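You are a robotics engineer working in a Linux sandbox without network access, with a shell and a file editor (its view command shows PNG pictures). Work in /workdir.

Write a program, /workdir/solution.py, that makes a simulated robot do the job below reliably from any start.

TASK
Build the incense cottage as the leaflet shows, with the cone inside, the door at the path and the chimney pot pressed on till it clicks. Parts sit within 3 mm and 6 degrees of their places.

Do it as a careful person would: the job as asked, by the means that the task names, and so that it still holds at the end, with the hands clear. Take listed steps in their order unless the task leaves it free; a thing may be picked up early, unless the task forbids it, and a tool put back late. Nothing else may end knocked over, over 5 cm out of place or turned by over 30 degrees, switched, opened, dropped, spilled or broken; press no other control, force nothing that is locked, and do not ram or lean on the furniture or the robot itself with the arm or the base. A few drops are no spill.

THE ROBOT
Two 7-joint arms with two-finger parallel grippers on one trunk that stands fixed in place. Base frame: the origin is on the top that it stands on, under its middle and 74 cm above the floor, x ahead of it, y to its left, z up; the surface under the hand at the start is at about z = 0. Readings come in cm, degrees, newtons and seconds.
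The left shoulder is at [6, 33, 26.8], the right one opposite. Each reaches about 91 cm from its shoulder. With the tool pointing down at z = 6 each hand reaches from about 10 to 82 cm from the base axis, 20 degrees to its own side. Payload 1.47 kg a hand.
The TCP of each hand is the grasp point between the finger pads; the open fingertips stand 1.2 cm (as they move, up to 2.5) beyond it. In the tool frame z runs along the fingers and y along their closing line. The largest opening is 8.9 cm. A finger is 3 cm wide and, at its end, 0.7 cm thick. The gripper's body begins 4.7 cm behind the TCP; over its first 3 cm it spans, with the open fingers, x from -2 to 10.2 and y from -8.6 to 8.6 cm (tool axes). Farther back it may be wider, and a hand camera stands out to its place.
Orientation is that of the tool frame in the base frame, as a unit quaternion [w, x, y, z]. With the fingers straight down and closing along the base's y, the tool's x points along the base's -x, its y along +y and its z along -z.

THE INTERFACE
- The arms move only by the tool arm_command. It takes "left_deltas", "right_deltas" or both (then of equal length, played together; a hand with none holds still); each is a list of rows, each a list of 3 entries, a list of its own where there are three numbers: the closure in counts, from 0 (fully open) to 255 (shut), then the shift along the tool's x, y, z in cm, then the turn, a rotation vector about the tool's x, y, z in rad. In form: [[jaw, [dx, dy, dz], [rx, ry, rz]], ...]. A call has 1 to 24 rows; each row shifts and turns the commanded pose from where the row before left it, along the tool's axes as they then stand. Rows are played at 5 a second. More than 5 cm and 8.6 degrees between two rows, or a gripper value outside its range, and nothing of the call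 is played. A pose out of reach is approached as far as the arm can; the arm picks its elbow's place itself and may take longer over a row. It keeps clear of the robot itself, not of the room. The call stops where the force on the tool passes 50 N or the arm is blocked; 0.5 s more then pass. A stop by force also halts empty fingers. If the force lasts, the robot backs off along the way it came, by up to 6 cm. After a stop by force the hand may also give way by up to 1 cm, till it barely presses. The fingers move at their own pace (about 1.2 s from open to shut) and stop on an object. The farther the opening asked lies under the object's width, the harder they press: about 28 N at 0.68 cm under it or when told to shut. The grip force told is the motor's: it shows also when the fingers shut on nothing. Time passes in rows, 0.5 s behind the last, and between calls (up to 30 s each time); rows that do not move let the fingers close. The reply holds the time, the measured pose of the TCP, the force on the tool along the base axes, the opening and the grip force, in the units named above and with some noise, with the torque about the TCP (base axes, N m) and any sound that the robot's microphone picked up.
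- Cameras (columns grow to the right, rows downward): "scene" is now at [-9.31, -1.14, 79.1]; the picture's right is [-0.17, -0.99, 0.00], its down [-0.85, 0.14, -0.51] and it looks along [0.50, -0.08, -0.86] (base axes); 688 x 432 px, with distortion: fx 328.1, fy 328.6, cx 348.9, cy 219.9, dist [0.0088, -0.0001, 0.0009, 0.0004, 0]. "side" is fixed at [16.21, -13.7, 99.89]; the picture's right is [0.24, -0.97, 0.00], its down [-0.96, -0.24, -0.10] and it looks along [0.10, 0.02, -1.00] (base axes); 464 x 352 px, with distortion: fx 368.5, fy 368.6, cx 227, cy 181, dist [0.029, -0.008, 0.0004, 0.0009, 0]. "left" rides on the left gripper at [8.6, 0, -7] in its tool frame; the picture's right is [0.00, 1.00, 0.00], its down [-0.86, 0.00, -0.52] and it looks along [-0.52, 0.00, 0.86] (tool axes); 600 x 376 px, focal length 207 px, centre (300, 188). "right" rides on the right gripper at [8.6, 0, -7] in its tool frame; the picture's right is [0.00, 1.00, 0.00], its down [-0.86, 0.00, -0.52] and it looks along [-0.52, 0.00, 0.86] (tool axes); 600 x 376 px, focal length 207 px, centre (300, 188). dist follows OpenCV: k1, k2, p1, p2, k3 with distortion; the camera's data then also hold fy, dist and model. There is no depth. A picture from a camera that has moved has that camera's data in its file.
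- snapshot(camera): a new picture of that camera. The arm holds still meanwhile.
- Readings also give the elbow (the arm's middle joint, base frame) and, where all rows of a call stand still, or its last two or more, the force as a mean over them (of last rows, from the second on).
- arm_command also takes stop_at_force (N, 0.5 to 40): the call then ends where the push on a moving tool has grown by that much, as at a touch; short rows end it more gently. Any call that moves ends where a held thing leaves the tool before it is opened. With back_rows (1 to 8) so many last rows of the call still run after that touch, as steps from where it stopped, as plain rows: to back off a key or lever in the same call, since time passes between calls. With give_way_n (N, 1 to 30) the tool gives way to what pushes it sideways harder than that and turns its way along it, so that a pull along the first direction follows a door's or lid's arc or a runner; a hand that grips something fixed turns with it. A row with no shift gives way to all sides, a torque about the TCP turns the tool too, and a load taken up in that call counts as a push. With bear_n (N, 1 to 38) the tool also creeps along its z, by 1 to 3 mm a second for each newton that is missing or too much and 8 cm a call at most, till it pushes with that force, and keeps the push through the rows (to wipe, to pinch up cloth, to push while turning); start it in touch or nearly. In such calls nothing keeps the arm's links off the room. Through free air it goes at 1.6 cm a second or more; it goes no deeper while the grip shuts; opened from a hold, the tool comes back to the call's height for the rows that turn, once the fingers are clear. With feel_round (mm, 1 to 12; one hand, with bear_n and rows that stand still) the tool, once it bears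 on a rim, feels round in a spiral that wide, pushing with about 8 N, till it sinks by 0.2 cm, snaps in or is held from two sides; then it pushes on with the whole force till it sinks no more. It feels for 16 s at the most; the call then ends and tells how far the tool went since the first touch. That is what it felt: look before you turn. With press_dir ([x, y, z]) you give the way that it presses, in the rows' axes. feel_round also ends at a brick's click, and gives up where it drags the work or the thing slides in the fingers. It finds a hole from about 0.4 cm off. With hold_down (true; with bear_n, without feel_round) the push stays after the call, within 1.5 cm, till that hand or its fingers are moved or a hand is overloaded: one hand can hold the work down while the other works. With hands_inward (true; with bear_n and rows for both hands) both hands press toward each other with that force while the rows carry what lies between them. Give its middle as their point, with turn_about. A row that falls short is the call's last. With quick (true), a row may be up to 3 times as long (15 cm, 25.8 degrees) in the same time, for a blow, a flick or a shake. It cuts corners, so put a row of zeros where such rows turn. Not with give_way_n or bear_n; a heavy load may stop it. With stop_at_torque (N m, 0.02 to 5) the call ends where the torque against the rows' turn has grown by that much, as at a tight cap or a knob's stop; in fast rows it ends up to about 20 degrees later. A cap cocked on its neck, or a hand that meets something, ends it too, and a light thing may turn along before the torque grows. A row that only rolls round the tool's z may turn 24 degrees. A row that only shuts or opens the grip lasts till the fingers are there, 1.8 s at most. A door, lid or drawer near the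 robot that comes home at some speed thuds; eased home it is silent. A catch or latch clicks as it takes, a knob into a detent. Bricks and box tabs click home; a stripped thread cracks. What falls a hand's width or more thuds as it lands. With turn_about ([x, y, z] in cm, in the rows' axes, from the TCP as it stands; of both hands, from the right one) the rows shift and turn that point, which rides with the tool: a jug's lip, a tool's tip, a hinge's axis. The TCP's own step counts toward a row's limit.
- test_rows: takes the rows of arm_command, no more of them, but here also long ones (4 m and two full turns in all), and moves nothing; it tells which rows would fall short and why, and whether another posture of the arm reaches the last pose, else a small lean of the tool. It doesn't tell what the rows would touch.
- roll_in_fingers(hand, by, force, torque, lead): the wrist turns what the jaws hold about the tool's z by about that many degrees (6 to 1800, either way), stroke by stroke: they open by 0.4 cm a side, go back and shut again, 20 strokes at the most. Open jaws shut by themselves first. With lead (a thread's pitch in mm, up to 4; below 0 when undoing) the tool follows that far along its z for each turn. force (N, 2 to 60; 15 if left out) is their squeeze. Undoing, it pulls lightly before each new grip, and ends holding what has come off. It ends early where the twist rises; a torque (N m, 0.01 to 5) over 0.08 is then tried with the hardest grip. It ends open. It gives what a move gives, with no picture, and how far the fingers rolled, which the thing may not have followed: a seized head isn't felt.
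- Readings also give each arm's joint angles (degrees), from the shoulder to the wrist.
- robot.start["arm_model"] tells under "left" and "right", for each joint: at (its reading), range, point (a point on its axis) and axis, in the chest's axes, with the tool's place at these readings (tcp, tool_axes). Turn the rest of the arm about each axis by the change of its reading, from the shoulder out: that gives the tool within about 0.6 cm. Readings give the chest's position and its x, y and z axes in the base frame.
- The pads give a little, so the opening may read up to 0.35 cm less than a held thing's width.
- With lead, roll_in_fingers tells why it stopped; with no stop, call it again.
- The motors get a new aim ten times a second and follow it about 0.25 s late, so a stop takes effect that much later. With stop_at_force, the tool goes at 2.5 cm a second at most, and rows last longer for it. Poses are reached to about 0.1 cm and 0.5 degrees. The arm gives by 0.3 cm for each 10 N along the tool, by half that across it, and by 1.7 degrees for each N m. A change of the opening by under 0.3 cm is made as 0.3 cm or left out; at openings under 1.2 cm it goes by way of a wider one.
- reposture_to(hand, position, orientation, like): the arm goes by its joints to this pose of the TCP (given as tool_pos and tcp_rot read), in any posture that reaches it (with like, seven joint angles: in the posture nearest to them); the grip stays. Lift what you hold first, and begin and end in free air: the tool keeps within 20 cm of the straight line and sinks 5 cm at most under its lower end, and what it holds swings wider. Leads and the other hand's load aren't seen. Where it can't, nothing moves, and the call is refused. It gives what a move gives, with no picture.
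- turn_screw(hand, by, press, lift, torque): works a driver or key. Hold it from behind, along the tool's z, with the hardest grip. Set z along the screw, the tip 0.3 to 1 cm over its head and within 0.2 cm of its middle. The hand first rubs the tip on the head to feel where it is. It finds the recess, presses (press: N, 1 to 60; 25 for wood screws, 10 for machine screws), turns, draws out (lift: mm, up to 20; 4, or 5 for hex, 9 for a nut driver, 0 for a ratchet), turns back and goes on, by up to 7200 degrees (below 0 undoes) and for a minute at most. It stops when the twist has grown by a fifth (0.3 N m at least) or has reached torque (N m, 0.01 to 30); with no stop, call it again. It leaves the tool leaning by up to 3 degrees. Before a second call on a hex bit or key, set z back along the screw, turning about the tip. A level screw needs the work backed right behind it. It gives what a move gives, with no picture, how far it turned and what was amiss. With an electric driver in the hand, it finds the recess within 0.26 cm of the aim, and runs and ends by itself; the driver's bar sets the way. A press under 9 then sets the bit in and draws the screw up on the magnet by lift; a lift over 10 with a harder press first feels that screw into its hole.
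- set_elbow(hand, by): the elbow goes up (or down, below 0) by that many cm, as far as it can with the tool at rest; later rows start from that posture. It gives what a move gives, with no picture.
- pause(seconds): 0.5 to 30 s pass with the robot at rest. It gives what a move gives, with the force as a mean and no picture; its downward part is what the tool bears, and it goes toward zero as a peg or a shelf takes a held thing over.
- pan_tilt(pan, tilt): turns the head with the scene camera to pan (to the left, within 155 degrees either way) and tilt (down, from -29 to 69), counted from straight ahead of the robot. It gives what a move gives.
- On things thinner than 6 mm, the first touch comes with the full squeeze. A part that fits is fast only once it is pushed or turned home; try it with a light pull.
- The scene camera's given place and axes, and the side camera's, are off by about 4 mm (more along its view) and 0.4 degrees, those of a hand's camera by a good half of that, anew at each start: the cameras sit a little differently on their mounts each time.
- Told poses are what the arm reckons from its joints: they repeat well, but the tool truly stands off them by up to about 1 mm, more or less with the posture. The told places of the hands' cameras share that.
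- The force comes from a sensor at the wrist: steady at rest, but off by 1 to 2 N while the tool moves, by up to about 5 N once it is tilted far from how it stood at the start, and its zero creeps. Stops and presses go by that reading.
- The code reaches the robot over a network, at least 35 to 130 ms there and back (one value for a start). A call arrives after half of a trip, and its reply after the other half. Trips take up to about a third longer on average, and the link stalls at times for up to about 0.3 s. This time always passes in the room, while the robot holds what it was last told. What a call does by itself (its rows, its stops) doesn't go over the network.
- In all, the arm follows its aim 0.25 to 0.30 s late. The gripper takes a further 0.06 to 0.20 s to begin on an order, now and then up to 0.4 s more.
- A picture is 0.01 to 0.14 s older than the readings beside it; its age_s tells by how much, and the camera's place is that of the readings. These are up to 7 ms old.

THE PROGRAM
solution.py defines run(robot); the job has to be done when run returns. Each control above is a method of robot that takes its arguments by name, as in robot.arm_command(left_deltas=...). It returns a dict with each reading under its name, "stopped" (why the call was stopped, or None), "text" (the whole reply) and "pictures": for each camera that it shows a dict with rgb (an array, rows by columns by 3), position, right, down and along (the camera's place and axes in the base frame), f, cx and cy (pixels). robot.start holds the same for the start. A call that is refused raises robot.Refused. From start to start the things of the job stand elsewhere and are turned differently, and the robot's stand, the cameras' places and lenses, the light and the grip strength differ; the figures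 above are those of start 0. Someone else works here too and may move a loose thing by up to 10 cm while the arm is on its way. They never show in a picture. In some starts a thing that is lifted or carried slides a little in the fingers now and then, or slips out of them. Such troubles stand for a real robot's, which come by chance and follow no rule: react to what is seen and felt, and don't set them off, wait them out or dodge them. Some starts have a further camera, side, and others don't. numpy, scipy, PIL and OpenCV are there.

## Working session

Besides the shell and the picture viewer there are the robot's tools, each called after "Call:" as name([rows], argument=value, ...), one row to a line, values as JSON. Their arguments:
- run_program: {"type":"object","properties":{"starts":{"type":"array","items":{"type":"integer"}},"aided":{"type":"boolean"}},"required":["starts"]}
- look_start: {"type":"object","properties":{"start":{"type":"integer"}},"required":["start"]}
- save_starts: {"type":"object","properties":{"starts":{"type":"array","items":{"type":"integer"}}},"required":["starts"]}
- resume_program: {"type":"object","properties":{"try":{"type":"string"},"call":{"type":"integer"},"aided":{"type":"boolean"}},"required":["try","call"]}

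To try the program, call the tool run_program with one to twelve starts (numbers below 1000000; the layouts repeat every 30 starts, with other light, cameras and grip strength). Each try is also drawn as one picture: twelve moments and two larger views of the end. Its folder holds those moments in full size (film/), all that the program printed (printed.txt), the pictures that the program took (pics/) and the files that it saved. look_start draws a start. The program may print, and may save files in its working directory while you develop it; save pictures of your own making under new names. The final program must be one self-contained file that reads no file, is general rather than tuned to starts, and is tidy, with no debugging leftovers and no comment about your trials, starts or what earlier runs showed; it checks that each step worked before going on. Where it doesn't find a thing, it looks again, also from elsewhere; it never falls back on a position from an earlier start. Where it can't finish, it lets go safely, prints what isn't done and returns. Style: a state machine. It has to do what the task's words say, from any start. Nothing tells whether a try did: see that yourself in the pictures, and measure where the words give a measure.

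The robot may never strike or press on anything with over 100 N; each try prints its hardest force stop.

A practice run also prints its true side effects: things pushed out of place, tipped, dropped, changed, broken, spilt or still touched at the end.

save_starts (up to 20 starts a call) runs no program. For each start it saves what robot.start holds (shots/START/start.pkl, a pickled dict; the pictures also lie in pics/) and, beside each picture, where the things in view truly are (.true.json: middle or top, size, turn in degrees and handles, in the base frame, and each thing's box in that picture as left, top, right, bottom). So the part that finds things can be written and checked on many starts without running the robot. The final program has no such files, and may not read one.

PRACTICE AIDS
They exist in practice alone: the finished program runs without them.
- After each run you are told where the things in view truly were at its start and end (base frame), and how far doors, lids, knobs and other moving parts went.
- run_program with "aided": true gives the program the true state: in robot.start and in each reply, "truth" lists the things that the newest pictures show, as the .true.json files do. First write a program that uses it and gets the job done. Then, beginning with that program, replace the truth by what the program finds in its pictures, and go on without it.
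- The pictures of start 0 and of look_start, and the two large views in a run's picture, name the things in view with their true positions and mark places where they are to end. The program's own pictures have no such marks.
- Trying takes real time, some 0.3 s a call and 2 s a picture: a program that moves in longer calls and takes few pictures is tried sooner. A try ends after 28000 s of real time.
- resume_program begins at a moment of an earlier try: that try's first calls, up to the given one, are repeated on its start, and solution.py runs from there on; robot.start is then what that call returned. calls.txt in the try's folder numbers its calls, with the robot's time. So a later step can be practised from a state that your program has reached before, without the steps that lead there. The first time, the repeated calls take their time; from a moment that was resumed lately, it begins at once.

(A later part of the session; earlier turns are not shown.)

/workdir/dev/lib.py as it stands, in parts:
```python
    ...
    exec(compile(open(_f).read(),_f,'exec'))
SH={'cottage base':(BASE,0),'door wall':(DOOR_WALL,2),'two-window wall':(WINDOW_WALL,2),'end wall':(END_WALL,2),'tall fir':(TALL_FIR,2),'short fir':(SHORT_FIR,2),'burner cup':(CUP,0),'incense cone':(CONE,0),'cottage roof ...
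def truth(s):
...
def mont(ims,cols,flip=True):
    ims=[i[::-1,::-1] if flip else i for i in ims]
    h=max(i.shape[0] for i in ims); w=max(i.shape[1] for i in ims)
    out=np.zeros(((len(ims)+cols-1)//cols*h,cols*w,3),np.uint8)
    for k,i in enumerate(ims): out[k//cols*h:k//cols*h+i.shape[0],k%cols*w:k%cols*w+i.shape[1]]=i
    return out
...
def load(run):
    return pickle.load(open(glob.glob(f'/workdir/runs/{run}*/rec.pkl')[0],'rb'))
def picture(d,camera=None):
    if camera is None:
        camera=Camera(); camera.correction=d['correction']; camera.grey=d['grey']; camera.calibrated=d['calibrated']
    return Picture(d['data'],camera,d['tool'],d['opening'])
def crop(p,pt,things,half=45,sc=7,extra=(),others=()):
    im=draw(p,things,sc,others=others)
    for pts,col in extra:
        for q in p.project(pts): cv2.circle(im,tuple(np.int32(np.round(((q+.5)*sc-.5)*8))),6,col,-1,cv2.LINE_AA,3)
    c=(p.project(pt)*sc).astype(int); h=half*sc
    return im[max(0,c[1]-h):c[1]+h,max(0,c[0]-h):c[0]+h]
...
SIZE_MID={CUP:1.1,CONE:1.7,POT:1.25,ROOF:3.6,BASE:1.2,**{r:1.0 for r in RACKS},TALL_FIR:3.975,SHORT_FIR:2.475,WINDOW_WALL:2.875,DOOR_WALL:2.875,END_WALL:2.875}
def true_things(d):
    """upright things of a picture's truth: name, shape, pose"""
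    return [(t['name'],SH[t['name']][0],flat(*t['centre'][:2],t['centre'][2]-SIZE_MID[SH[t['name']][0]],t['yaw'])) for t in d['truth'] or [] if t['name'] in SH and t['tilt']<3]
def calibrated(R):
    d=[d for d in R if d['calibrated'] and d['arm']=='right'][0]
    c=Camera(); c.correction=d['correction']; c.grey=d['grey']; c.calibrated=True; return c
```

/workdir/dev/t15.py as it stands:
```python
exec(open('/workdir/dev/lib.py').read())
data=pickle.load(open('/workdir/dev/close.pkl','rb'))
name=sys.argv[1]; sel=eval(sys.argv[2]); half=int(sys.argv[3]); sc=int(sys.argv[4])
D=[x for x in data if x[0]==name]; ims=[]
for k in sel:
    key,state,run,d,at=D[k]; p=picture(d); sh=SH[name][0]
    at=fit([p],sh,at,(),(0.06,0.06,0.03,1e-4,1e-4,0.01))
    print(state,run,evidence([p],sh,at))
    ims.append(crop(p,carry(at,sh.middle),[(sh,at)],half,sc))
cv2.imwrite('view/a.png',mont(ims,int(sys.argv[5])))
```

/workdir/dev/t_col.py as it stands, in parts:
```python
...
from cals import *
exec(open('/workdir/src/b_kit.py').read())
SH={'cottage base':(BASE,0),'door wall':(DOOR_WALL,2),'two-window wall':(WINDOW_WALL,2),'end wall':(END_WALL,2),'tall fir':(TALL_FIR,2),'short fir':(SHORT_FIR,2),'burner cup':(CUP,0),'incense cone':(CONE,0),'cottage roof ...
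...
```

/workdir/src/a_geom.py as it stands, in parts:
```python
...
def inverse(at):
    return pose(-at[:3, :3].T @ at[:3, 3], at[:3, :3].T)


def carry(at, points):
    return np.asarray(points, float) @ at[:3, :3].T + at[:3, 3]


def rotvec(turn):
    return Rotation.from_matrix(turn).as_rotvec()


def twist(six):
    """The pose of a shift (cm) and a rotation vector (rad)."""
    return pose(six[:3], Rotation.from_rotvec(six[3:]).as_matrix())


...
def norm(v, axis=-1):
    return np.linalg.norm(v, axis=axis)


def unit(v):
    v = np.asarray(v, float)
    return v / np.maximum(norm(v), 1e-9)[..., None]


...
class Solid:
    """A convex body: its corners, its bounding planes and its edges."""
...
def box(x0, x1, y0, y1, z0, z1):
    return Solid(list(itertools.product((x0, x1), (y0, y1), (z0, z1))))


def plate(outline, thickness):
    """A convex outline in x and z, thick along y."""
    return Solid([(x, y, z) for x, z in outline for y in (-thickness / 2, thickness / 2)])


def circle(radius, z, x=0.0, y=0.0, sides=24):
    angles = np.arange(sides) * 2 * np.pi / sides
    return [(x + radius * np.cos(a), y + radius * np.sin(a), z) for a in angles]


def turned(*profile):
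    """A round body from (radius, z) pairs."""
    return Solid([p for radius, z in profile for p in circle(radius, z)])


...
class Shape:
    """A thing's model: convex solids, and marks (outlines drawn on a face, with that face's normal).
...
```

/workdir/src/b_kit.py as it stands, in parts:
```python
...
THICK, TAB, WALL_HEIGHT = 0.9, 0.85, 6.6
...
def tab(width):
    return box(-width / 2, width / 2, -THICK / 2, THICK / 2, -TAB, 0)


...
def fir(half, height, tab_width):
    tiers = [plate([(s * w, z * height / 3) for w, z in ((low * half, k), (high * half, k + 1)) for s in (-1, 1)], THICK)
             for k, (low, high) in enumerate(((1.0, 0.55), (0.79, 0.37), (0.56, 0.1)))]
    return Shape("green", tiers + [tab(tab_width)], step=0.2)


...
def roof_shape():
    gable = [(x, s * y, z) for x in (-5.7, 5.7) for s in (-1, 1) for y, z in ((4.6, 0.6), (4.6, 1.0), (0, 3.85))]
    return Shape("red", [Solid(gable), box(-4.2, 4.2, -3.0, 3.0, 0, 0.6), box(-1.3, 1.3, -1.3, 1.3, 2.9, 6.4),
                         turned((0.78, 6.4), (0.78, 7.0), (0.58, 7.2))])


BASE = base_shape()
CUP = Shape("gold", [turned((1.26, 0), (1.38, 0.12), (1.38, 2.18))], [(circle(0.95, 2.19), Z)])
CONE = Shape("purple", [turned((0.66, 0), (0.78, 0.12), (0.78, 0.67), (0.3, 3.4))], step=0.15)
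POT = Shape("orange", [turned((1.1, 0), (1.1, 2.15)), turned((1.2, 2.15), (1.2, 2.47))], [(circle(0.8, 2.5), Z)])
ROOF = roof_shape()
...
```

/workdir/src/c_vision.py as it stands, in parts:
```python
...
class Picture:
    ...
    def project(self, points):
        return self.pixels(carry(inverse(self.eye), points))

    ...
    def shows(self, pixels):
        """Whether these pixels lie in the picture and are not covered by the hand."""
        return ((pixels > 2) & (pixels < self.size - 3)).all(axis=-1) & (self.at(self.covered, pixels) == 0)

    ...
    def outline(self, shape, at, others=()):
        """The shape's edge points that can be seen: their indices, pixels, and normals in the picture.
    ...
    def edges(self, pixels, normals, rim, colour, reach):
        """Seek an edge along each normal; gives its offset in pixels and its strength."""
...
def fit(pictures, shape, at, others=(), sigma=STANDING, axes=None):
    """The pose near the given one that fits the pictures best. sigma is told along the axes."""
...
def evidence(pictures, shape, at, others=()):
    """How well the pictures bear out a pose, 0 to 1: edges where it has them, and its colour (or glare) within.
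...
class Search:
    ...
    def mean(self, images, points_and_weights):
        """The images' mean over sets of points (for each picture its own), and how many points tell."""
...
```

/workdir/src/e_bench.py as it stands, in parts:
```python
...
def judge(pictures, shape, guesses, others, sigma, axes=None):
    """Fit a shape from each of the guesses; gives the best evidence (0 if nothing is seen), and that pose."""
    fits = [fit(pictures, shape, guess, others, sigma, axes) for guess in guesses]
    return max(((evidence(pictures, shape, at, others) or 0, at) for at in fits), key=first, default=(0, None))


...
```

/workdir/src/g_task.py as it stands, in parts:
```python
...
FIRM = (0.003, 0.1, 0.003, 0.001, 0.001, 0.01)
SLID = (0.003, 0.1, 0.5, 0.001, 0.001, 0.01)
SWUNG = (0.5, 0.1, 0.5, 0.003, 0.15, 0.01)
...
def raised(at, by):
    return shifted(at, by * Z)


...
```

View /workdir/view/a.png

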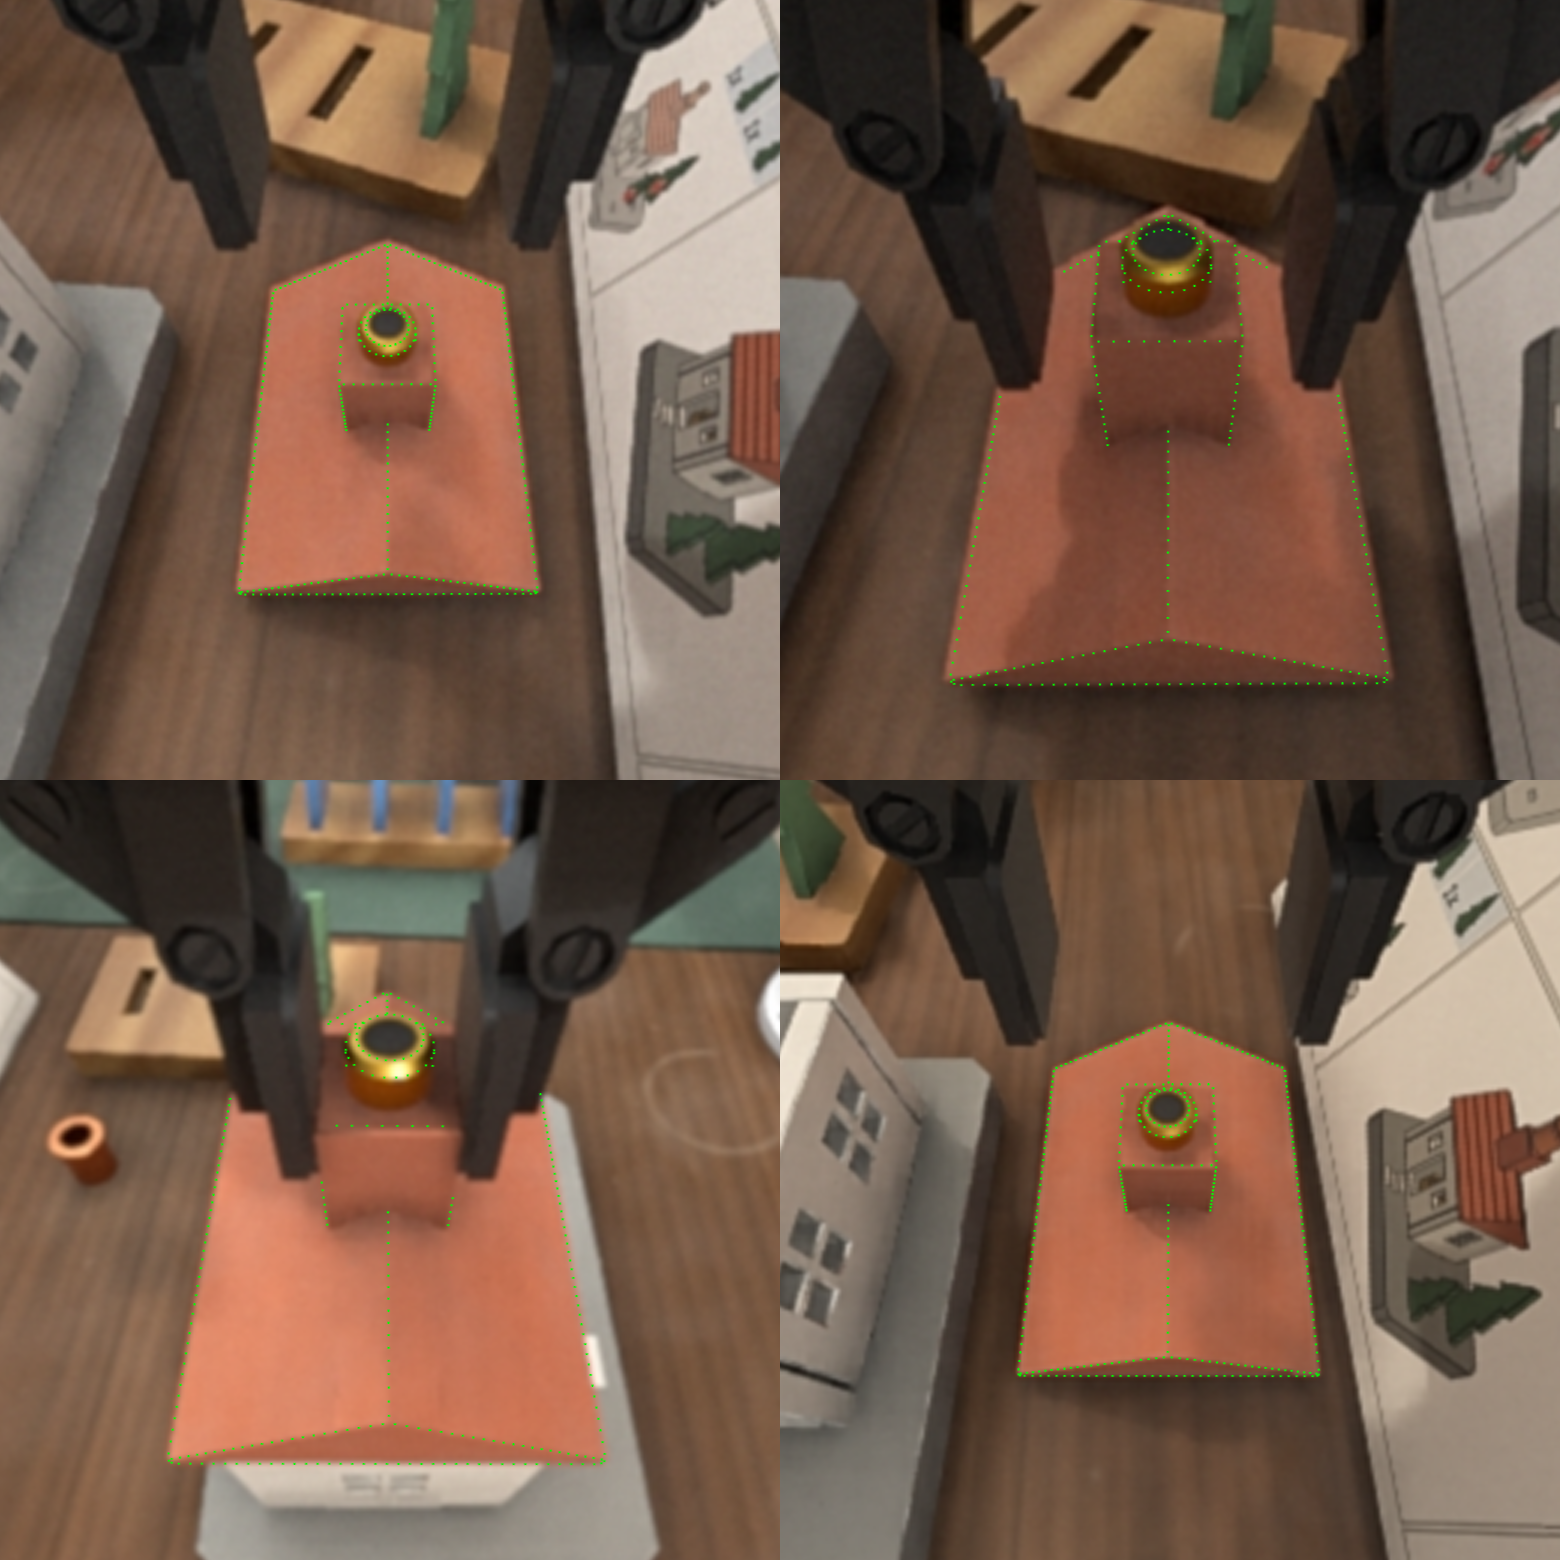

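```bash
cd /workdir && cat > dev/t16.py <<'E'
exec(open('/workdir/dev/lib.py').read())
from scipy.spatial import cKDTree
data=pickle.load(open('/workdir/dev/close.pkl','rb'))
def solve(name,make,p0,sig=0.2):
    D=[(picture(d),at) for key,state,run,d,at in data if key==name]
    pr=np.array(p0,float); p0=pr.copy(); S=np.array([0.06,0.06,0.05,1e-3,1e-3,0.01]); offs=[np.zeros(6) for _ in D]
    for it in range(10):
        sh=make(pr); alts=[make(pr+s) for s in 4e-3*np.eye(len(pr))]
        key=lambda s:np.hstack([s.point,np.abs(s.along),s.n1+s.n2])
        disp=[(a.point[cKDTree(key(a)).query(key(sh))[1]]-sh.point)/4e-3 for a in alts]
        disp=[v-(v*sh.along).sum(1,keepdims=True)*sh.along for v in disp]; disp=[v*(norm(v)<3)[:,None] for v in disp]
        H=np.eye(len(pr))/sig**2; g=(pr-p0)/sig**2; keep=[]; ev=[]
        for (p,at0),off in zip(D,offs):
            at=at0@twist(off); i,px,n,rim=p.outline(sh,at); o,s=p.edges(px,n,rim,sh.colour,3.0 if it<4 else 2.0); ev.append(evidence([p],sh,at))
            w=(s>5)*np.minimum(s/15,1)/(1+(o/(1.5 if it<5 else 0.8))**2)**2/8/0.5**2; r=-o
            f=lambda P,a=at:((p.project(carry(a,P))-px)*n).sum(1)/1e-3
            A=np.column_stack([f(sh.point[i]+1e-3*v[i]) for v in disp]); B=np.column_stack([f(sh.point[i],at@twist(s_)) for s_ in 1e-3*np.eye(6)])
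            Pi=np.diag(S**-2); C=np.linalg.inv(B.T*w@B+Pi); AB=A.T*w@B; gb=B.T@(w*r)+Pi@off
            H+=A.T*w@A-AB@C@AB.T; g+=A.T@(w*r)-AB@C@gb; keep.append((C,AB,gb))
        st=-np.linalg.solve(H,g); pr+=st
        offs=[off-C@(gb+AB.T@st) for off,(C,AB,gb) in zip(offs,keep)]
        ev=[e for e in ev if e]
        if it in(1,9): print(name,it,pr.round(3),'ev %.2f min %.2f'%(np.mean(ev),np.min(ev)),np.sqrt(np.diag(np.linalg.inv(H))).round(3),np.mean(offs,0)[:3].round(3))
def roof(p):
    gable = [(x, s * y, z) for x in (-p[0], p[0]) for s in (-1, 1) for y, z in ((p[1], p[2]), (p[1], p[3]), (0, p[4]))]
    return Shape("red", [Solid(gable), box(-4.2, 4.2, -3.0, 3.0, 0, p[2]), box(-p[5], p[5], -p[5], p[5], 2.9, p[6]),turned((p[7], p[6]), (p[7], p[8]), (p[9], p[10]))])
solve('cottage roof',roof,[5.7,4.6,0.6,1.0,3.85,1.3,6.4,0.78,7.0,0.58,7.2])
solve('chimney pot',lambda p:Shape("orange", [turned((p[0], 0), (p[0], p[1])), turned((p[2], p[1]), (p[2], p[3]))], [(circle(p[4], p[3]+0.02), Z)]),[1.1,2.15,1.2,2.47,0.8])
solve('burner cup',lambda p:Shape("gold", [turned((p[0]-p[1], 0), (p[0], p[1]), (p[0], p[2]))], [(circle(p[3], p[2]+0.01), Z)]),[1.38,0.12,2.18,0.95])
solve('incense cone',lambda p:Shape("purple", [turned((p[0]-p[1], 0), (p[0], p[1]), (p[0], p[2]), (p[3], p[4]))], step=0.15),[0.78,0.12,0.67,0.3,3.4])
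def fir2(p,tw):
    zs=[0,p[6],p[7],p[8]]
    return Shape("green",[plate([(s*w,z) for w,z in((p[2*k],zs[k]),(p[2*k+1],zs[k+1])) for s in(-1,1)],THICK) for k in range(3)]+[tab(tw)],step=0.2)
for n,h,H,tw in(('tall fir',2.3,8.8,2.2),('short fir',1.8,5.8,1.4)):
    p0=[h*v for v in(1,.55,.79,.37,.56,.1)]+[H/3,2*H/3,H]; print(np.round(p0,2)); solve(n,lambda p:fir2(p,tw),p0)
E
time python3 dev/t16.py
```

```text
cottage roof 1 [5.708 4.627 0.713 1.041 3.922 1.295 6.347 0.764 7.019 0.544 7.225] ev 0.87 min 0.51 [0.009 0.01  0.033 0.031 0.023 0.004 0.019 0.005 0.019 0.006 0.018] [-0.013  0.006  0.001]
cottage roof 9 [5.712 4.626 0.728 1.049 3.953 1.293 6.347 0.79  7.069 0.509 7.277] ev 0.91 min 0.68 [0.009 0.01  0.033 0.032 0.023 0.004 0.02  0.005 0.019 0.005 0.018] [-0.012  0.007  0.001]
chimney pot 1 [1.061 2.349 1.198 2.496 0.797] ev 0.83 min 0.38 [0.006 0.035 0.005 0.014 0.005] [ 0.01  -0.015  0.002]
chimney pot 9 [1.063 2.445 1.195 2.503 0.8  ] ev 0.91 min 0.48 [0.007 0.02  0.006 0.014 0.005] [ 0.01  -0.02   0.003]
burner cup 1 [1.372 0.129 2.195 0.946] ev 0.82 min 0.36 [0.003 0.016 0.012 0.004] [ 0.002 -0.006 -0.001]
burner cup 9 [1.369 0.128 2.221 0.961] ev 0.86 min 0.53 [0.004 0.017 0.012 0.004] [ 0.001 -0.007 -0.   ]
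incense cone 1 [0.782 0.127 0.657 0.292 3.407] ev 0.93 min 0.60 [0.006 0.015 0.048 0.003 0.011] [-0.     0.005  0.001]
incense cone 9 [0.784 0.14  0.671 0.289 3.413] ev 0.96 min 0.65 [0.006 0.016 0.05  0.003 0.011] [-0.002  0.006  0.001]
[2.3  1.26 1.82 0.85 1.29 0.23 2.93 5.87 8.8 ]
tall fir 1 [2.283 1.024 1.696 0.583 1.173 0.189 2.724 5.605 8.788] ev 0.86 min 0.54 [0.021 0.167 0.064 0.164 0.069 0.013 0.11  0.082 0.018] [ 0.007 -0.027 -0.003]
tall fir 9 [2.278 1.073 1.713 0.674 1.241 0.187 2.77  5.687 8.791] ev 0.92 min 0.72 [0.022 0.164 0.069 0.166 0.071 0.014 0.117 0.083 0.018] [ 0.007 -0.031 -0.002]
[1.8  0.99 1.42 0.67 1.01 0.18 1.93 3.87 5.8 ]
short fir 1 [1.778 0.946 1.392 0.606 0.96  0.192 1.907 3.727 5.799] ev 0.87 min 0.74 [0.02  0.151 0.063 0.161 0.069 0.01  0.102 0.082 0.018] [-0.004 -0.011 -0.001]
short fir 9 [1.784 0.944 1.377 0.602 0.969 0.194 1.876 3.73  5.799] ev 0.88 min 0.74 [0.021 0.157 0.067 0.163 0.07  0.011 0.107 0.083 0.018] [-0.002 -0.011 -0.001]
real	0m11.544s
user	0m11.217s
sys	0m0.416s
```

```bash
cd /workdir && python3 dev/t15.py "chimney pot" "[1,2,4,5,10,11,16,17]" 40 5 4 && cp view/a.png view/b.png && python3 - <<'E'
exec(open('/workdir/dev/lib.py').read())
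R=load('016_start5'); ims=[]
for d in R[:8]+R[-3:]:
    p=picture(d,calibrated(R))
    for n,sh,at in true_things(d):
        if n in('tall fir','short fir'):
            v=unit(carry(inverse(at),p.eye[:3,3])-sh.middle)
            if abs(v[1])>0.55 and p.shows(p.project(carry(at,sh.corners))).all():
                at=fit([p],sh,at,(),(0.06,0.06,0.03,1e-4,1e-4,0.01)); ims.append((abs(v[1])/norm(at[:3,3]-p.eye[:3,3]),crop(p,carry(at,sh.middle),[(sh,at)],33,6)))
ims=[i for _,i in sorted(ims,key=lambda e:-e[0])[:4]]
b=cv2.imread('view/b.png'); a=mont(ims,4); w=min(a.shape[1],b.shape[1]); cv2.imwrite('view/a.png',np.vstack([b[:,:w],a[:,:w]]))
E
```

```text
take 012_start0 0.8831168831168831
align 012_start0 0.7719298245614035
take 013_start1 0.7922077922077922
align 013_start1 0.8333333333333334
take 013_start3 0.8947368421052632
align 013_start3 0.9245283018867925
take 016_start5 0.9090909090909091
align 016_start5 0.9090909090909091Traceback (most recent call last):
  File "<stdin>", line 11, in <module>
  File "<string>", line 26, in mont
ValueError: max() iterable argument is empty
```

View /workdir/view/a.png

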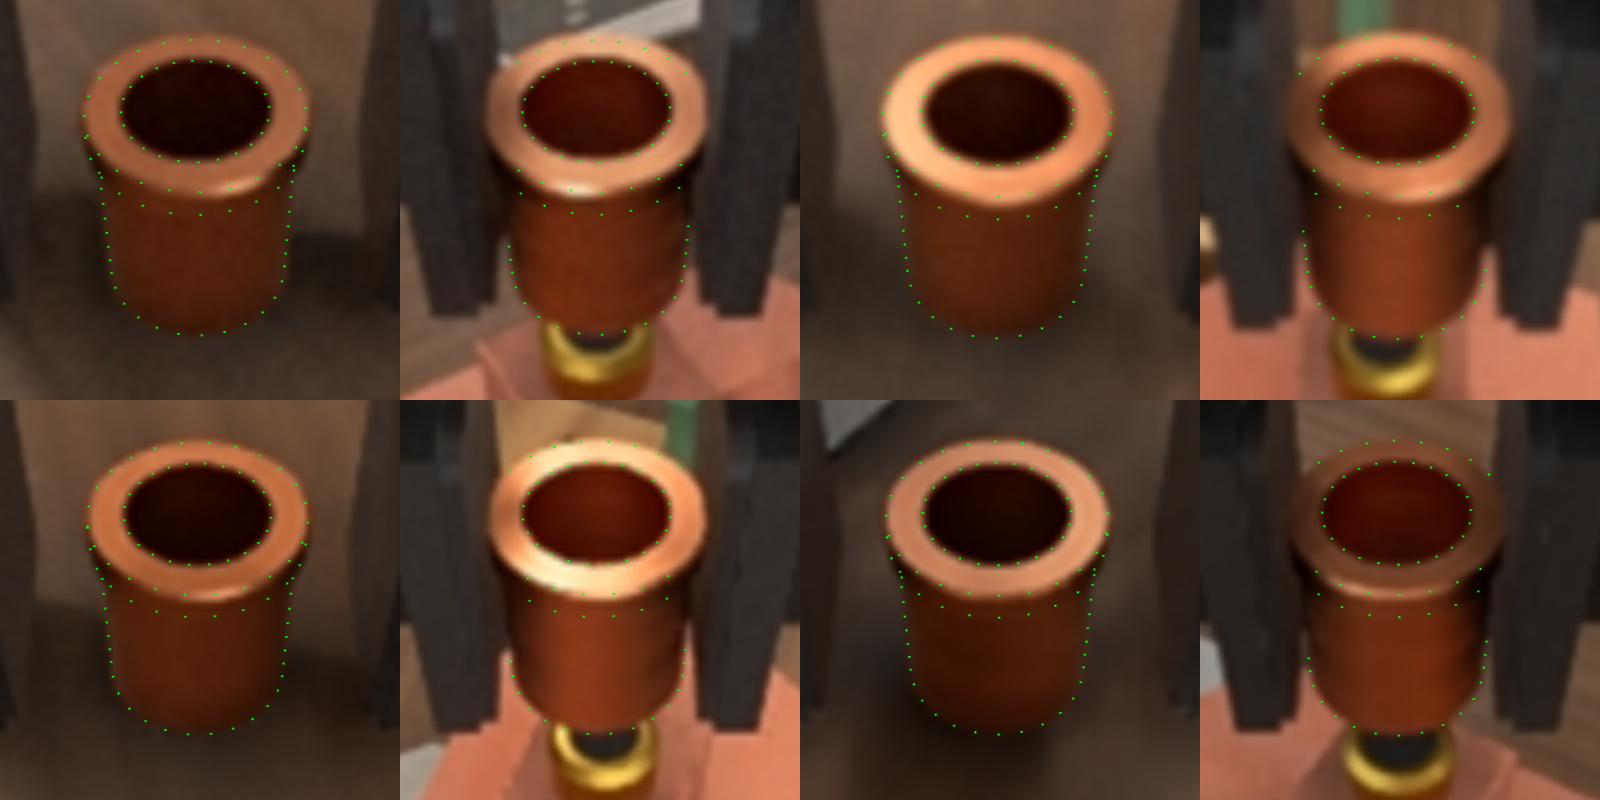

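```bash
cd /workdir && python3 - <<'E'
s=open('src/b_kit.py').read()
s=s.replace('[turned((1.1, 0), (1.1, 2.15)), turned((1.2, 2.15), (1.2, 2.47))], [(circle(0.8, 2.5), Z)]','[turned((1.07, 0), (1.07, 2.0)), turned((1.05, 1.85), (1.2, 2.35), (1.2, 2.48))],\n            [(circle(0.8, 2.5), Z)]')
s=s.replace('((4.6, 0.6), (4.6, 1.0), (0, 3.85))','((4.62, 0.68), (4.62, 1.05), (0, 3.95))').replace('box(-4.2, 4.2, -3.0, 3.0, 0, 0.6), box(-1.3, 1.3, -1.3, 1.3, 2.9, 6.4)','box(-4.2, 4.2, -3.0, 3.0, 0, 0.7), box(-1.3, 1.3, -1.3, 1.3, 2.9, 6.37)').replace('turned((0.78, 6.4), (0.78, 7.0), (0.58, 7.2))','turned((0.79, 6.37), (0.79, 7.05), (0.52, 7.25))')
s=s.replace('turned((1.26, 0), (1.38, 0.12), (1.38, 2.18))], [(circle(0.95, 2.19), Z)]','turned((1.25, 0), (1.37, 0.12), (1.37, 2.2))], [(circle(0.96, 2.21), Z)]')
s=s.replace('''    tiers = [plate([(s * w, z * height / 3) for w, z in ((low * half, k), (high * half, k + 1)) for s in (-1, 1)], THICK)
             for k, (low, high) in enumerate(((1.0, 0.55), (0.79, 0.37), (0.56, 0.1)))]''','''    tiers = [plate([(s * w * half, z * height) for w, z in ((low, z0), (high, z1)) for s in (-1, 1)], THICK)
             for low, high, z0, z1 in ((1.0, 0.5, 0, 0.32), (0.76, 0.32, 0.32, 0.645), (0.54, 0.095, 0.645, 1))]''')
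open('src/b_kit.py','w').write(s)
E
sed -n '/#8 /,/plan incense/p' runs/016_start7/log.txt | grep -vE "^ +(rack|base|two-w|outer|inner|door|roof|chimney|short|tall|incense)|refit (rack|two-w|outer|inner|door|roof|chimney|short|tall|incense|base)|in hand" | cut -c1-150 | head -130; sed -n '/inspect/,$p' runs/016_start8/log.txt | head -24 | cut -c1-150
```

```text
#8 98s/118/29 carry burner cup right
    STOP  the held thing left the tool; the commanded pose is now the measured one
    TRAVEL FAILED stopped in row 7 (right hand): the held thing left the tool; the commanded pose is now the measured one 14.251887953199823 3.1096244
#9 100s/120/29 lost burner cup right
    LOST burner cup [ 28.31 -19.29   7.78]
#10 102s/122/29 survey burner cup right
    picture 10 ([24.5, -23.1, 1.1], 57.0, 0, 'in tool', [-15.57, 11.17, 31.92])
    picture 11 ([24.5, -23.1, 1.1], 57.0, 0, 'in tool', [-17.48, -7.25, 31.88])
    picture 12 ([24.5, -23.1, 1.1], 57.0, 0, 'in tool', [-27.18, 17.62, 31.93])
    candidate burner cup 0.86 [ 24.5 -23.    0. ]
    faces []
        burner cup (24.54 -23.00 0.01 yaw -8.8 tilt 0.0)
#11 121s/134/30 choose burner cup right
#12 121s/134/30 plan burner cup right
    option right 1.6 base tilts 15 15 rolls 182.0 101.0 True
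#13 121s/135/30 approach burner cup right
    picture 13 ([24.5, -23.1, 1.1], 57.0, 0, 'in tool', [2.53, 0.1, 9.47])
    refit burner cup 0.92 [-0.03 -0.03 -0.  ] 2.2
#14 129s/139/31 take burner cup right
    picture 14 ([24.5, -23.1, 1.1], 57.0, 0, 'in tool', [0.73, 0.07, 2.68])
    refit burner cup 0.9 [-0.07 -0.05  0.01] 0.1
    gripped 2.72 [-0.2, -0.4, -0.1] [-0.083  0.027  0.006]
#15 136s/144/31 carry burner cup right
    STOP  the held thing left the tool; the commanded pose is now the measured one
    TRAVEL FAILED stopped in row 14 (right hand): the held thing left the tool; the commanded pose is now the measured one 2.0560768733846153 8.577428
#16 139s/148/31 lost burner cup right
    LOST burner cup [ 36.17 -10.3    7.65]
#17 142s/149/31 survey burner cup right
    picture 15 ([34.0, -14.0, 3.5], 4.0, 0, 'in tool', [-6.03, 1.97, 29.46])
    picture 16 ([34.0, -14.0, 3.5], 4.0, 0, 'in tool', [-13.69, -19.8, 29.52])
    picture 17 ([34.0, -14.0, 3.5], 4.0, 0, 'in tool', [-14.25, 16.9, 29.48])
    faces []
    fallen burner cup 0.67 (array([ 35.2, -13.9,   3.1]), 81)
        burner cup (35.15 -13.94 3.08 yaw 93.6 tilt 81.0)
#18 160s/166/37 choose burner cup right
#19 160s/166/37 examine burner cup right
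    picture 18 ([34.0, -14.0, 3.5], 4.0, 0, 'in tool', [3.01, 0.02, 11.75])
    picture 19 ([34.0, -14.0, 3.5], 4.0, 0, 'in tool', [2.93, 0.02, 11.77])
    picture 20 ([34.0, -14.0, 3.5], 4.0, 0, 'in tool', [2.89, -0.03, 11.75])
    picture 21 ([34.0, -14.0, 3.5], 4.0, 0, 'in tool', [3.06, -0.03, 11.73])
    examined 0.57 (array([ 32.92, -13.82,   3.25]), np.float64(100.50322247953663))
#20 185s/180/37 survey burner cup right
    picture 22 ([34.0, -14.0, 3.5], 4.0, 0, 'in tool', [-5.87, 1.94, 29.53])
    picture 23 ([34.0, -14.0, 3.5], 4.0, 0, 'in tool', [-13.82, -19.7, 29.46])
    picture 24 ([34.0, -14.0, 3.5], 4.0, 0, 'in tool', [-14.11, 16.94, 29.55])
    faces []
    fallen burner cup 0.8 (array([ 34. , -14. ,   2.3]), 0)
        burner cup (34.04 -13.99 2.34 yaw 73.1 tilt 0.3)
#21 205s/207/52 choose burner cup right
#22 205s/207/52 examine burner cup right
    picture 25 ([34.0, -14.0, 3.5], 4.0, 0, 'in tool', [3.1, 0.07, 11.92])
    picture 26 ([34.0, -14.0, 3.5], 4.0, 0, 'in tool', [3.07, 0.05, 11.91])
    picture 27 ([34.0, -14.0, 3.5], 4.0, 0, 'in tool', [2.94, -0.07, 11.9])
    picture 28 ([34.0, -14.0, 3.5], 4.0, 0, 'in tool', [3.02, -0.0, 11.97])
    examined 0.86 (array([ 34.05, -13.95,   2.32]), np.float64(0.6113204667460738))
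#23 238s/225/52 plan burner cup right
    option right 0.0 base tilts 1 0 rolls 62.0 272.0 True
#24 238s/225/52 approach burner cup right
    picture 29 ([34.0, -14.0, 3.5], 4.0, 0, 'in tool', [0.09, 0.1, 9.37])
    refit burner cup 0.88 [ 0.   -0.02  0.04] 21.0
#25 249s/231/52 take burner cup right
    picture 30 ([34.0, -14.0, 3.5], 4.0, 0, 'in tool', [0.06, 0.06, 2.45])
    refit burner cup 0.85 [-0.01  0.02  0.04] 0.9
    gripped 2.8 [0.0, -0.3, 0.0] [ 0.036 -0.004 -0.037]
#26 256s/237/52 carry burner cup right
    STOP  the held thing left the tool; the commanded pose is now the measured one
    TRAVEL FAILED stopped in row 13 (right hand): the held thing left the tool; the commanded pose is now the measured one 3.8035523648876612 129.2875
#27 259s/239/52 lost burner cup right
    LOST burner cup [ 35.41 -12.01   7.45]
#28 262s/241/52 survey burner cup right
    picture 31 ([34.7, -13.3, 3.5], 54.0, 0, 'in tool', [-5.31, 1.15, 29.48])
    picture 32 ([34.7, -13.3, 3.5], 54.0, 0, 'in tool', [-13.43, -20.69, 29.48])
    picture 33 ([34.7, -13.3, 3.5], 54.0, 0, 'in tool', [-13.15, 16.76, 29.57])
    faces []
    fallen burner cup 0.69 (array([ 35.8, -13.3,   3.1]), 81)
        burner cup (35.81 -13.27 3.10 yaw 92.1 tilt 81.2)
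#29 278s/257/59 choose burner cup right
#30 278s/257/59 examine burner cup right
    picture 34 ([34.7, -13.3, 3.5], 54.0, 0, 'in tool', [3.1, 0.02, 11.74])
    picture 35 ([34.7, -13.3, 3.5], 54.0, 0, 'in tool', [2.91, 0.02, 11.77])
    picture 36 ([34.7, -13.3, 3.5], 54.0, 0, 'in tool', [2.97, -0.01, 11.82])
    picture 37 ([34.7, -13.3, 3.5], 54.0, 0, 'in tool', [3.01, 0.03, 11.73])
    examined 0.53 (array([ 33.53, -13.34,   3.18]), np.float64(100.55765562866463))
#31 303s/271/59 survey burner cup right
    picture 38 ([34.7, -13.3, 3.5], 54.0, 0, 'in tool', [-5.23, 1.24, 29.43])
    picture 39 ([34.7, -13.3, 3.5], 54.0, 0, 'in tool', [-13.45, -20.81, 29.46])
    picture 40 ([34.7, -13.3, 3.5], 54.0, 0, 'in tool', [-13.13, 16.7, 29.53])
    faces []
    fallen burner cup 0.81 (array([ 34.7, -13.4,   2.3]), 1)
        burner cup (34.73 -13.37 2.34 yaw -134.0 tilt 1.5)
#32 323s/299/74 choose burner cup right
#33 323s/299/74 examine burner cup right
    picture 41 ([34.7, -13.3, 3.5], 54.0, 0, 'in tool', [2.94, 0.08, 11.96])
    picture 42 ([34.7, -13.3, 3.5], 54.0, 0, 'in tool', [2.92, 0.04, 11.9])
    picture 43 ([34.7, -13.3, 3.5], 54.0, 0, 'in tool', [3.02, 0.03, 11.89])
    picture 44 ([34.7, -13.3, 3.5], 54.0, 0, 'in tool', [3.07, 0.06, 11.96])
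    examined 0.86 (array([ 34.74, -13.27,   2.33]), np.float64(2.059067126244027))
#34 357s/317/74 plan burner cup right
    option right 0.0 base tilts 2 0 rolls 181.0 232.0 True
#35 357s/317/75 approach burner cup right
    picture 45 ([34.7, -13.3, 3.5], 54.0, 0, 'in tool', [-0.21, 0.09, 9.34])
    refit burner cup 0.87 [-0.03 -0.09  0.02] 6.6
#36 364s/321/75 take burner cup right
    picture 46 ([34.7, -13.3, 3.5], 54.0, 0, 'in tool', [-0.06, -0.05, 2.47])
    refit burner cup 0.88 [-0.01  0.    0.04] 3.2
    gripped 2.76 [0.1, -0.7, 0.0] [-0.065 -0.001  0.004]
#37 370s/326/75 carry burner cup right
#38 373s/329/75 align burner cup right
    picture 47 ([37.4, -8.8, 4.9], 110.0, 1, 'in tool', [-0.13, -0.01, 2.46])
#39 373s/330/75 insert burner cup right
    insert True short 0.0 [-0.    0.05  0.  ] []
#40 380s/335/75 release burner cup right
    picture 48 ([37.4, -8.8, 2.6], 110.0, 0, 'in tool', [-0.08, -0.05, 5.95])
    over seat 0.92 [-0.02  0.03  0.02]
#41 382s/337/75 choose burner cup right
#42 382s/337/75 plan incense cone right
#98 419s/422/36 inspect None right
    picture 54
    picture 55
    picture 56
    refit base 0.98 [-0.03  0.03 -0.03] 0.1
    refit roof 0.94 [0.1  0.09 0.05] 0.3
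    refit chimney pot 0.89 [ 0.    0.03 -0.18] 2.8
    refit short fir 0.92 [ 0.05  0.05 -0.1 ] 0.7
    refit tall fir 0.61 [-0.08 -0.55 -0.04] 0.9
    INSPECT tall fir True
#99 434s/432/37 choose None right
#100 434s/432/37 plan tall fir right
    option right 0.4 base tilts 0 0 rolls 207.0 208.0 True
#101 434s/433/37 approach tall fir right
    picture 57 ([27.7, -6.4, 6.8], -100.0, 15, 'in tool', [-0.43, 0.24, 9.49])
    refit tall fir 0.91 [-0.13 -0.67 -0.  ] 0.7
#102 442s/437/37 choose tall fir right
#103 442s/437/37 plan tall fir right
    option right 2.4 base tilts 0 0 rolls 209.0 208.0 True
#104 442s/437/37 approach tall fir right
    picture 58 ([27.7, -6.4, 6.8], -100.0, 15, 'in tool', [0.27, 0.15, 9.5])
    refit tall fir 0.94 [ 0.01  0.06 -0.  ] 0.1
#105 444s/439/37 take tall fir right
    picture 59 ([27.7, -6.4, 6.8], -100.0, 15, 'in tool', [0.23, 0.12, 2.39])
```

```bash
cd /workdir && sed -n '/plan short fir/,$p' runs/016_start8/log.txt | cut -c1-150 | awk 'NR>18' | grep -v "^#9[89]" | head -64
```

```text
#88 392s/396/35 release short fir right
    picture 49 ([34.4, -5.7, 4.9], 80.0, 0, 'in tool', [0.16, 0.09, 8.64])
    refit base 0.99 [-0.01 -0.04  0.  ] 0.1
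    over seat 1.0 [ 0.01  0.02 -0.11]
#89 395s/399/36 choose short fir right
#90 395s/399/36 plan tall fir right
    option right 0.0 base tilts 0 0 rolls 200.0 208.0 True
#91 395s/399/36 approach tall fir right
    picture 50 ([32.9, 8.1, 6.0], -104.0, 0, 'in tool', [0.05, 0.15, 9.82])
    refit tall fir 0.9 [ 0.01 -0.01 -0.  ] 2.6
#92 399s/401/36 take tall fir right
    picture 51 ([32.9, 8.1, 6.0], -104.0, 0, 'in tool', [0.05, 0.17, 2.68])
    refit tall fir 0.86 [ 0.01 -0.03 -0.05] 1.7
    gripped 0.92 [-0.2, 0.5, -0.1] [-0.02   0.033 -0.076]
#93 407s/407/36 carry tall fir right
#94 410s/410/36 align tall fir right
    picture 52 ([27.8, -5.4, 8.8], -102.0, 0, 'in tool', [0.0, 0.07, 2.69])
    refit base 0.97 [ 0.   -0.01  0.03] 0.2
    in hand 0.72 [ 0.   -0.03  0.  ] [ 0. -0.  0.]
    in hand 0.75 [-0.   -0.04  0.13] [0. 0. 0.]
    in hand 0.92 [ 0.43 -0.01 -0.61] [ 0.   2.3 -0. ]
#95 410s/410/36 insert tall fir right
    insert True short 0.18 [-0.02  0.    0.18] []
#96 416s/417/36 release tall fir right
    picture 53 ([27.7, -6.4, 6.8], -100.0, 15, 'in tool', [-1.14, 0.18, 10.14])
    refit base 0.98 [-0.   -0.    0.01] 0.1
    over seat 0.82 [0.06 0.01 0.  ]
#97 419s/422/36 choose tall fir right
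    picture 54
    picture 55
    picture 56
    refit base 0.98 [-0.03  0.03 -0.03] 0.1
    refit roof 0.94 [0.1  0.09 0.05] 0.3
    refit chimney pot 0.89 [ 0.    0.03 -0.18] 2.8
    refit short fir 0.92 [ 0.05  0.05 -0.1 ] 0.7
    refit tall fir 0.61 [-0.08 -0.55 -0.04] 0.9
    INSPECT tall fir True
#100 434s/432/37 plan tall fir right
    option right 0.4 base tilts 0 0 rolls 207.0 208.0 True
#101 434s/433/37 approach tall fir right
    picture 57 ([27.7, -6.4, 6.8], -100.0, 15, 'in tool', [-0.43, 0.24, 9.49])
    refit tall fir 0.91 [-0.13 -0.67 -0.  ] 0.7
#102 442s/437/37 choose tall fir right
#103 442s/437/37 plan tall fir right
    option right 2.4 base tilts 0 0 rolls 209.0 208.0 True
#104 442s/437/37 approach tall fir right
    picture 58 ([27.7, -6.4, 6.8], -100.0, 15, 'in tool', [0.27, 0.15, 9.5])
    refit tall fir 0.94 [ 0.01  0.06 -0.  ] 0.1
#105 444s/439/37 take tall fir right
    picture 59 ([27.7, -6.4, 6.8], -100.0, 15, 'in tool', [0.23, 0.12, 2.39])
    refit tall fir 0.81 [-0.04 -0.22  0.  ] 0.2
    gripped 0.88 [-0.1, -0.5, 0.0] [ 0.014 -0.017 -0.072]
#106 454s/448/37 carry tall fir right
#107 456s/451/37 align tall fir right
    picture 60 ([27.8, -4.9, 9.2], -100.0, 15, 'in tool', [0.55, 0.05, 2.3])
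    refit base 0.96 [ 0.02 -0.06  0.01] 0.2
    in hand 0.63 [ 0.   -0.07  0.  ] [-0.  -0.   0.1]
    in hand 0.68 [ 0.   -0.07  0.02] [-0.  -0.   0.1]
    in hand 1.0 [-0.31 -0.04  0.35] [-0.  16.4  0.1]
#108 456s/452/38 insert tall fir right
    insert True short -0.07 [-0.    0.07 -0.07] []
#109 463s/458/38 release tall fir right
    picture 61 ([27.9, -5.4, 6.4], -100.0, 0, 'in tool', [2.46, 0.07, 9.02])
    refit base 0.79 [0.08 0.07 0.01] 0.1
```

```bash
cd /workdir && cat > dev/t17.py <<'E'
# in-hand fits on first align pictures; truth offset of the believed pose
exec(open('/workdir/dev/lib.py').read())
NM={"outer end wall": "end wall", "inner end wall": "end wall", "roof": "cottage roof"}
for f in sorted(glob.glob('/workdir/runs/%s*/rec.pkl'%sys.argv[1])):
    R=pickle.load(open(f,'rb'))
    for a,d in zip(R,R[1:]):
        if d['state']!='align' or a['state']!='take' or not d.get('truth'): continue
        key=NM.get(d['part'],d['part']); sh=SH[key][0]; p=picture(d); at=d['tool']@inverse(d['in_hand'])
        t=sorted([t for t in d['truth'] if t['name']==key],key=lambda t:norm(np.array(t['centre'])-at[:3,3]))[0]
        across=unit(d['tool'][:3,1]*(1,1,0)); axes=np.column_stack([np.cross(across,Z),across,Z])
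        out='%s %-10s true %s t%d |'%(f.split('/')[-2][4:],d['part'][:10],(axes.T@(t['centre']-carry(at,SIZE_MID[sh]*Z))).round(2),t['tilt'])
        slides=[raised(at,-z) for z in(0,0.35,0.7,1.1)]
        for g,s in(([at],FIRM),(slides,SLID),(slides,SWUNG)):
            sc,h=judge([p],sh,g,(),s,axes); v=axes.T@(carry(h,sh.middle)-carry(at,sh.middle))
            out+=' %.2f (%.2f %.2f %.0f)'%(sc,v[0],v[2],np.degrees(axes.T@rotvec(h[:3,:3]@at[:3,:3].T))[1])
        print(out)
E
python3 dev/t17.py 016
```

```text
start5 burner cup true [-0.02  0.01 -0.02] t0 | 0.89 (-0.00 -0.00 0) 0.87 (-0.00 -0.01 -0) 0.91 (-0.01 -0.01 2)
start5 incense co true [-0.03  0.03  0.09] t0 | 0.97 (0.00 0.00 0) 0.97 (0.00 0.01 0) 0.94 (0.21 -0.21 3)
start5 two-window true [-0.02 -0.04  0.03] t0 | 0.89 (-0.00 -0.00 -0) 0.87 (-0.00 -0.02 -0) 0.92 (0.01 -0.02 -0)
start5 outer end  true [0.02 0.03 0.02] t1 | 0.82 (-0.00 -0.00 -0) 0.82 (-0.00 -0.02 -0) 0.86 (0.29 -0.77 2)
start5 inner end  true [ 0.01 -0.04  0.04] t0 | 0.90 (0.00 0.00 -0) 0.90 (-0.00 0.02 -0) 0.91 (-0.01 0.05 -0)
start5 door wall  true [ 0.01 -0.11 -0.02] t0 | 0.93 (0.00 0.00 0) 0.93 (0.00 0.06 0) 0.96 (0.04 0.02 -0)
start5 roof       true [ 0.07 -0.06 -0.12] t0 | 0.68 (-0.00 -0.00 -0) 0.91 (0.00 -0.13 -0) 0.94 (0.04 -0.17 -0)
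start5 chimney po true [-0.03 -0.03  0.14] t0 | 0.52 (0.00 0.00 0) 0.96 (-0.00 0.11 -0) 0.96 (-0.10 0.20 -0)
start5 short fir  true [-0.04  0.03  0.02] t0 | 0.91 (-0.00 -0.00 -0) 0.91 (-0.00 -0.04 0) 0.88 (-0.07 -0.17 5)
start5 tall fir   true [-0.07 -0.02  0.06] t0 | 1.00 (0.00 0.00 0) 1.00 (-0.00 0.01 0) 0.98 (0.01 -0.03 1)
start7 burner cup true [ 0.05 -0.    0.02] t1 | 0.96 (0.00 0.00 0) 0.96 (0.00 0.01 0) 0.94 (0.03 -0.02 1)
start7 incense co true [-0.12  0.04  0.1 ] t0 | 0.76 (0.00 0.00 -0) 0.97 (-0.00 0.06 0) 0.95 (0.14 -0.03 3)
start8 burner cup true [-0.09 -0.    0.05] t0 | 0.90 (0.00 0.00 0) 0.94 (0.00 0.02 0) 0.96 (-0.15 0.15 -1)
start8 incense co true [-0.15  0.03 -0.12] t1 | 0.50 (-0.00 -0.00 -0) 0.95 (-0.00 -0.15 0) 0.93 (0.11 -0.22 3)
start8 two-window true [-0.04  0.1  -0.09] t0 | 0.97 (-0.00 -0.00 -0) 0.97 (0.00 -0.03 -0) 0.97 (0.01 -0.04 -0)
start8 outer end  true [-0.05  0.01 -0.02] t0 | 0.92 (-0.00 -0.00 0) 0.90 (-0.00 -0.02 0) 0.94 (0.18 -0.74 -0)
start8 inner end  true [-0.11  0.04 -0.01] t1 | 0.83 (0.00 0.00 0) 0.85 (0.00 0.03 -0) 0.93 (0.30 -0.72 2)
start8 door wall  true [-0.05  0.05 -0.09] t0 | 0.78 (-0.00 -0.00 -0) 0.75 (-0.00 -0.06 -0) 0.75 (-0.03 -0.00 -0)
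start8 roof       true [ 0.11  0.12 -1.15] t0 | 0.32 (-0.00 -0.00 0) 0.76 (0.00 -1.09 0) 0.89 (0.09 -1.17 -0)
start8 chimney po true [-0.05  0.16 -0.06] t0 | 0.94 (-0.00 -0.00 -0) 0.94 (-0.00 -0.01 -0) 0.93 (-0.10 0.08 -1)
start8 short fir  true [ 0.02  0.1  -0.25] t1 | 0.60 (0.00 0.00 0) 0.92 (0.00 -0.21 -0) 0.97 (0.05 -0.35 2)
start8 tall fir   true [-0.03  0.03  0.14] t0 | 0.75 (0.00 0.00 -0) 0.81 (-0.00 0.14 0) 0.97 (0.39 -0.46 3)
start8 tall fir   true [-0.54  0.06  0.53] t15 | 0.57 (0.00 0.00 0) 0.67 (-0.00 0.07 0) 1.00 (-0.28 0.34 17)
start9 burner cup true [ 0.07  0.02 -0.05] t0 | 0.94 (-0.00 -0.00 -0) 0.98 (0.00 -0.04 0) 0.98 (0.07 -0.09 1)
start9 incense co true [-0.11 -0.15 -0.03] t0 | 0.98 (-0.00 -0.00 0) 1.00 (0.00 -0.02 -0) 1.00 (-0.11 0.00 -4)
```

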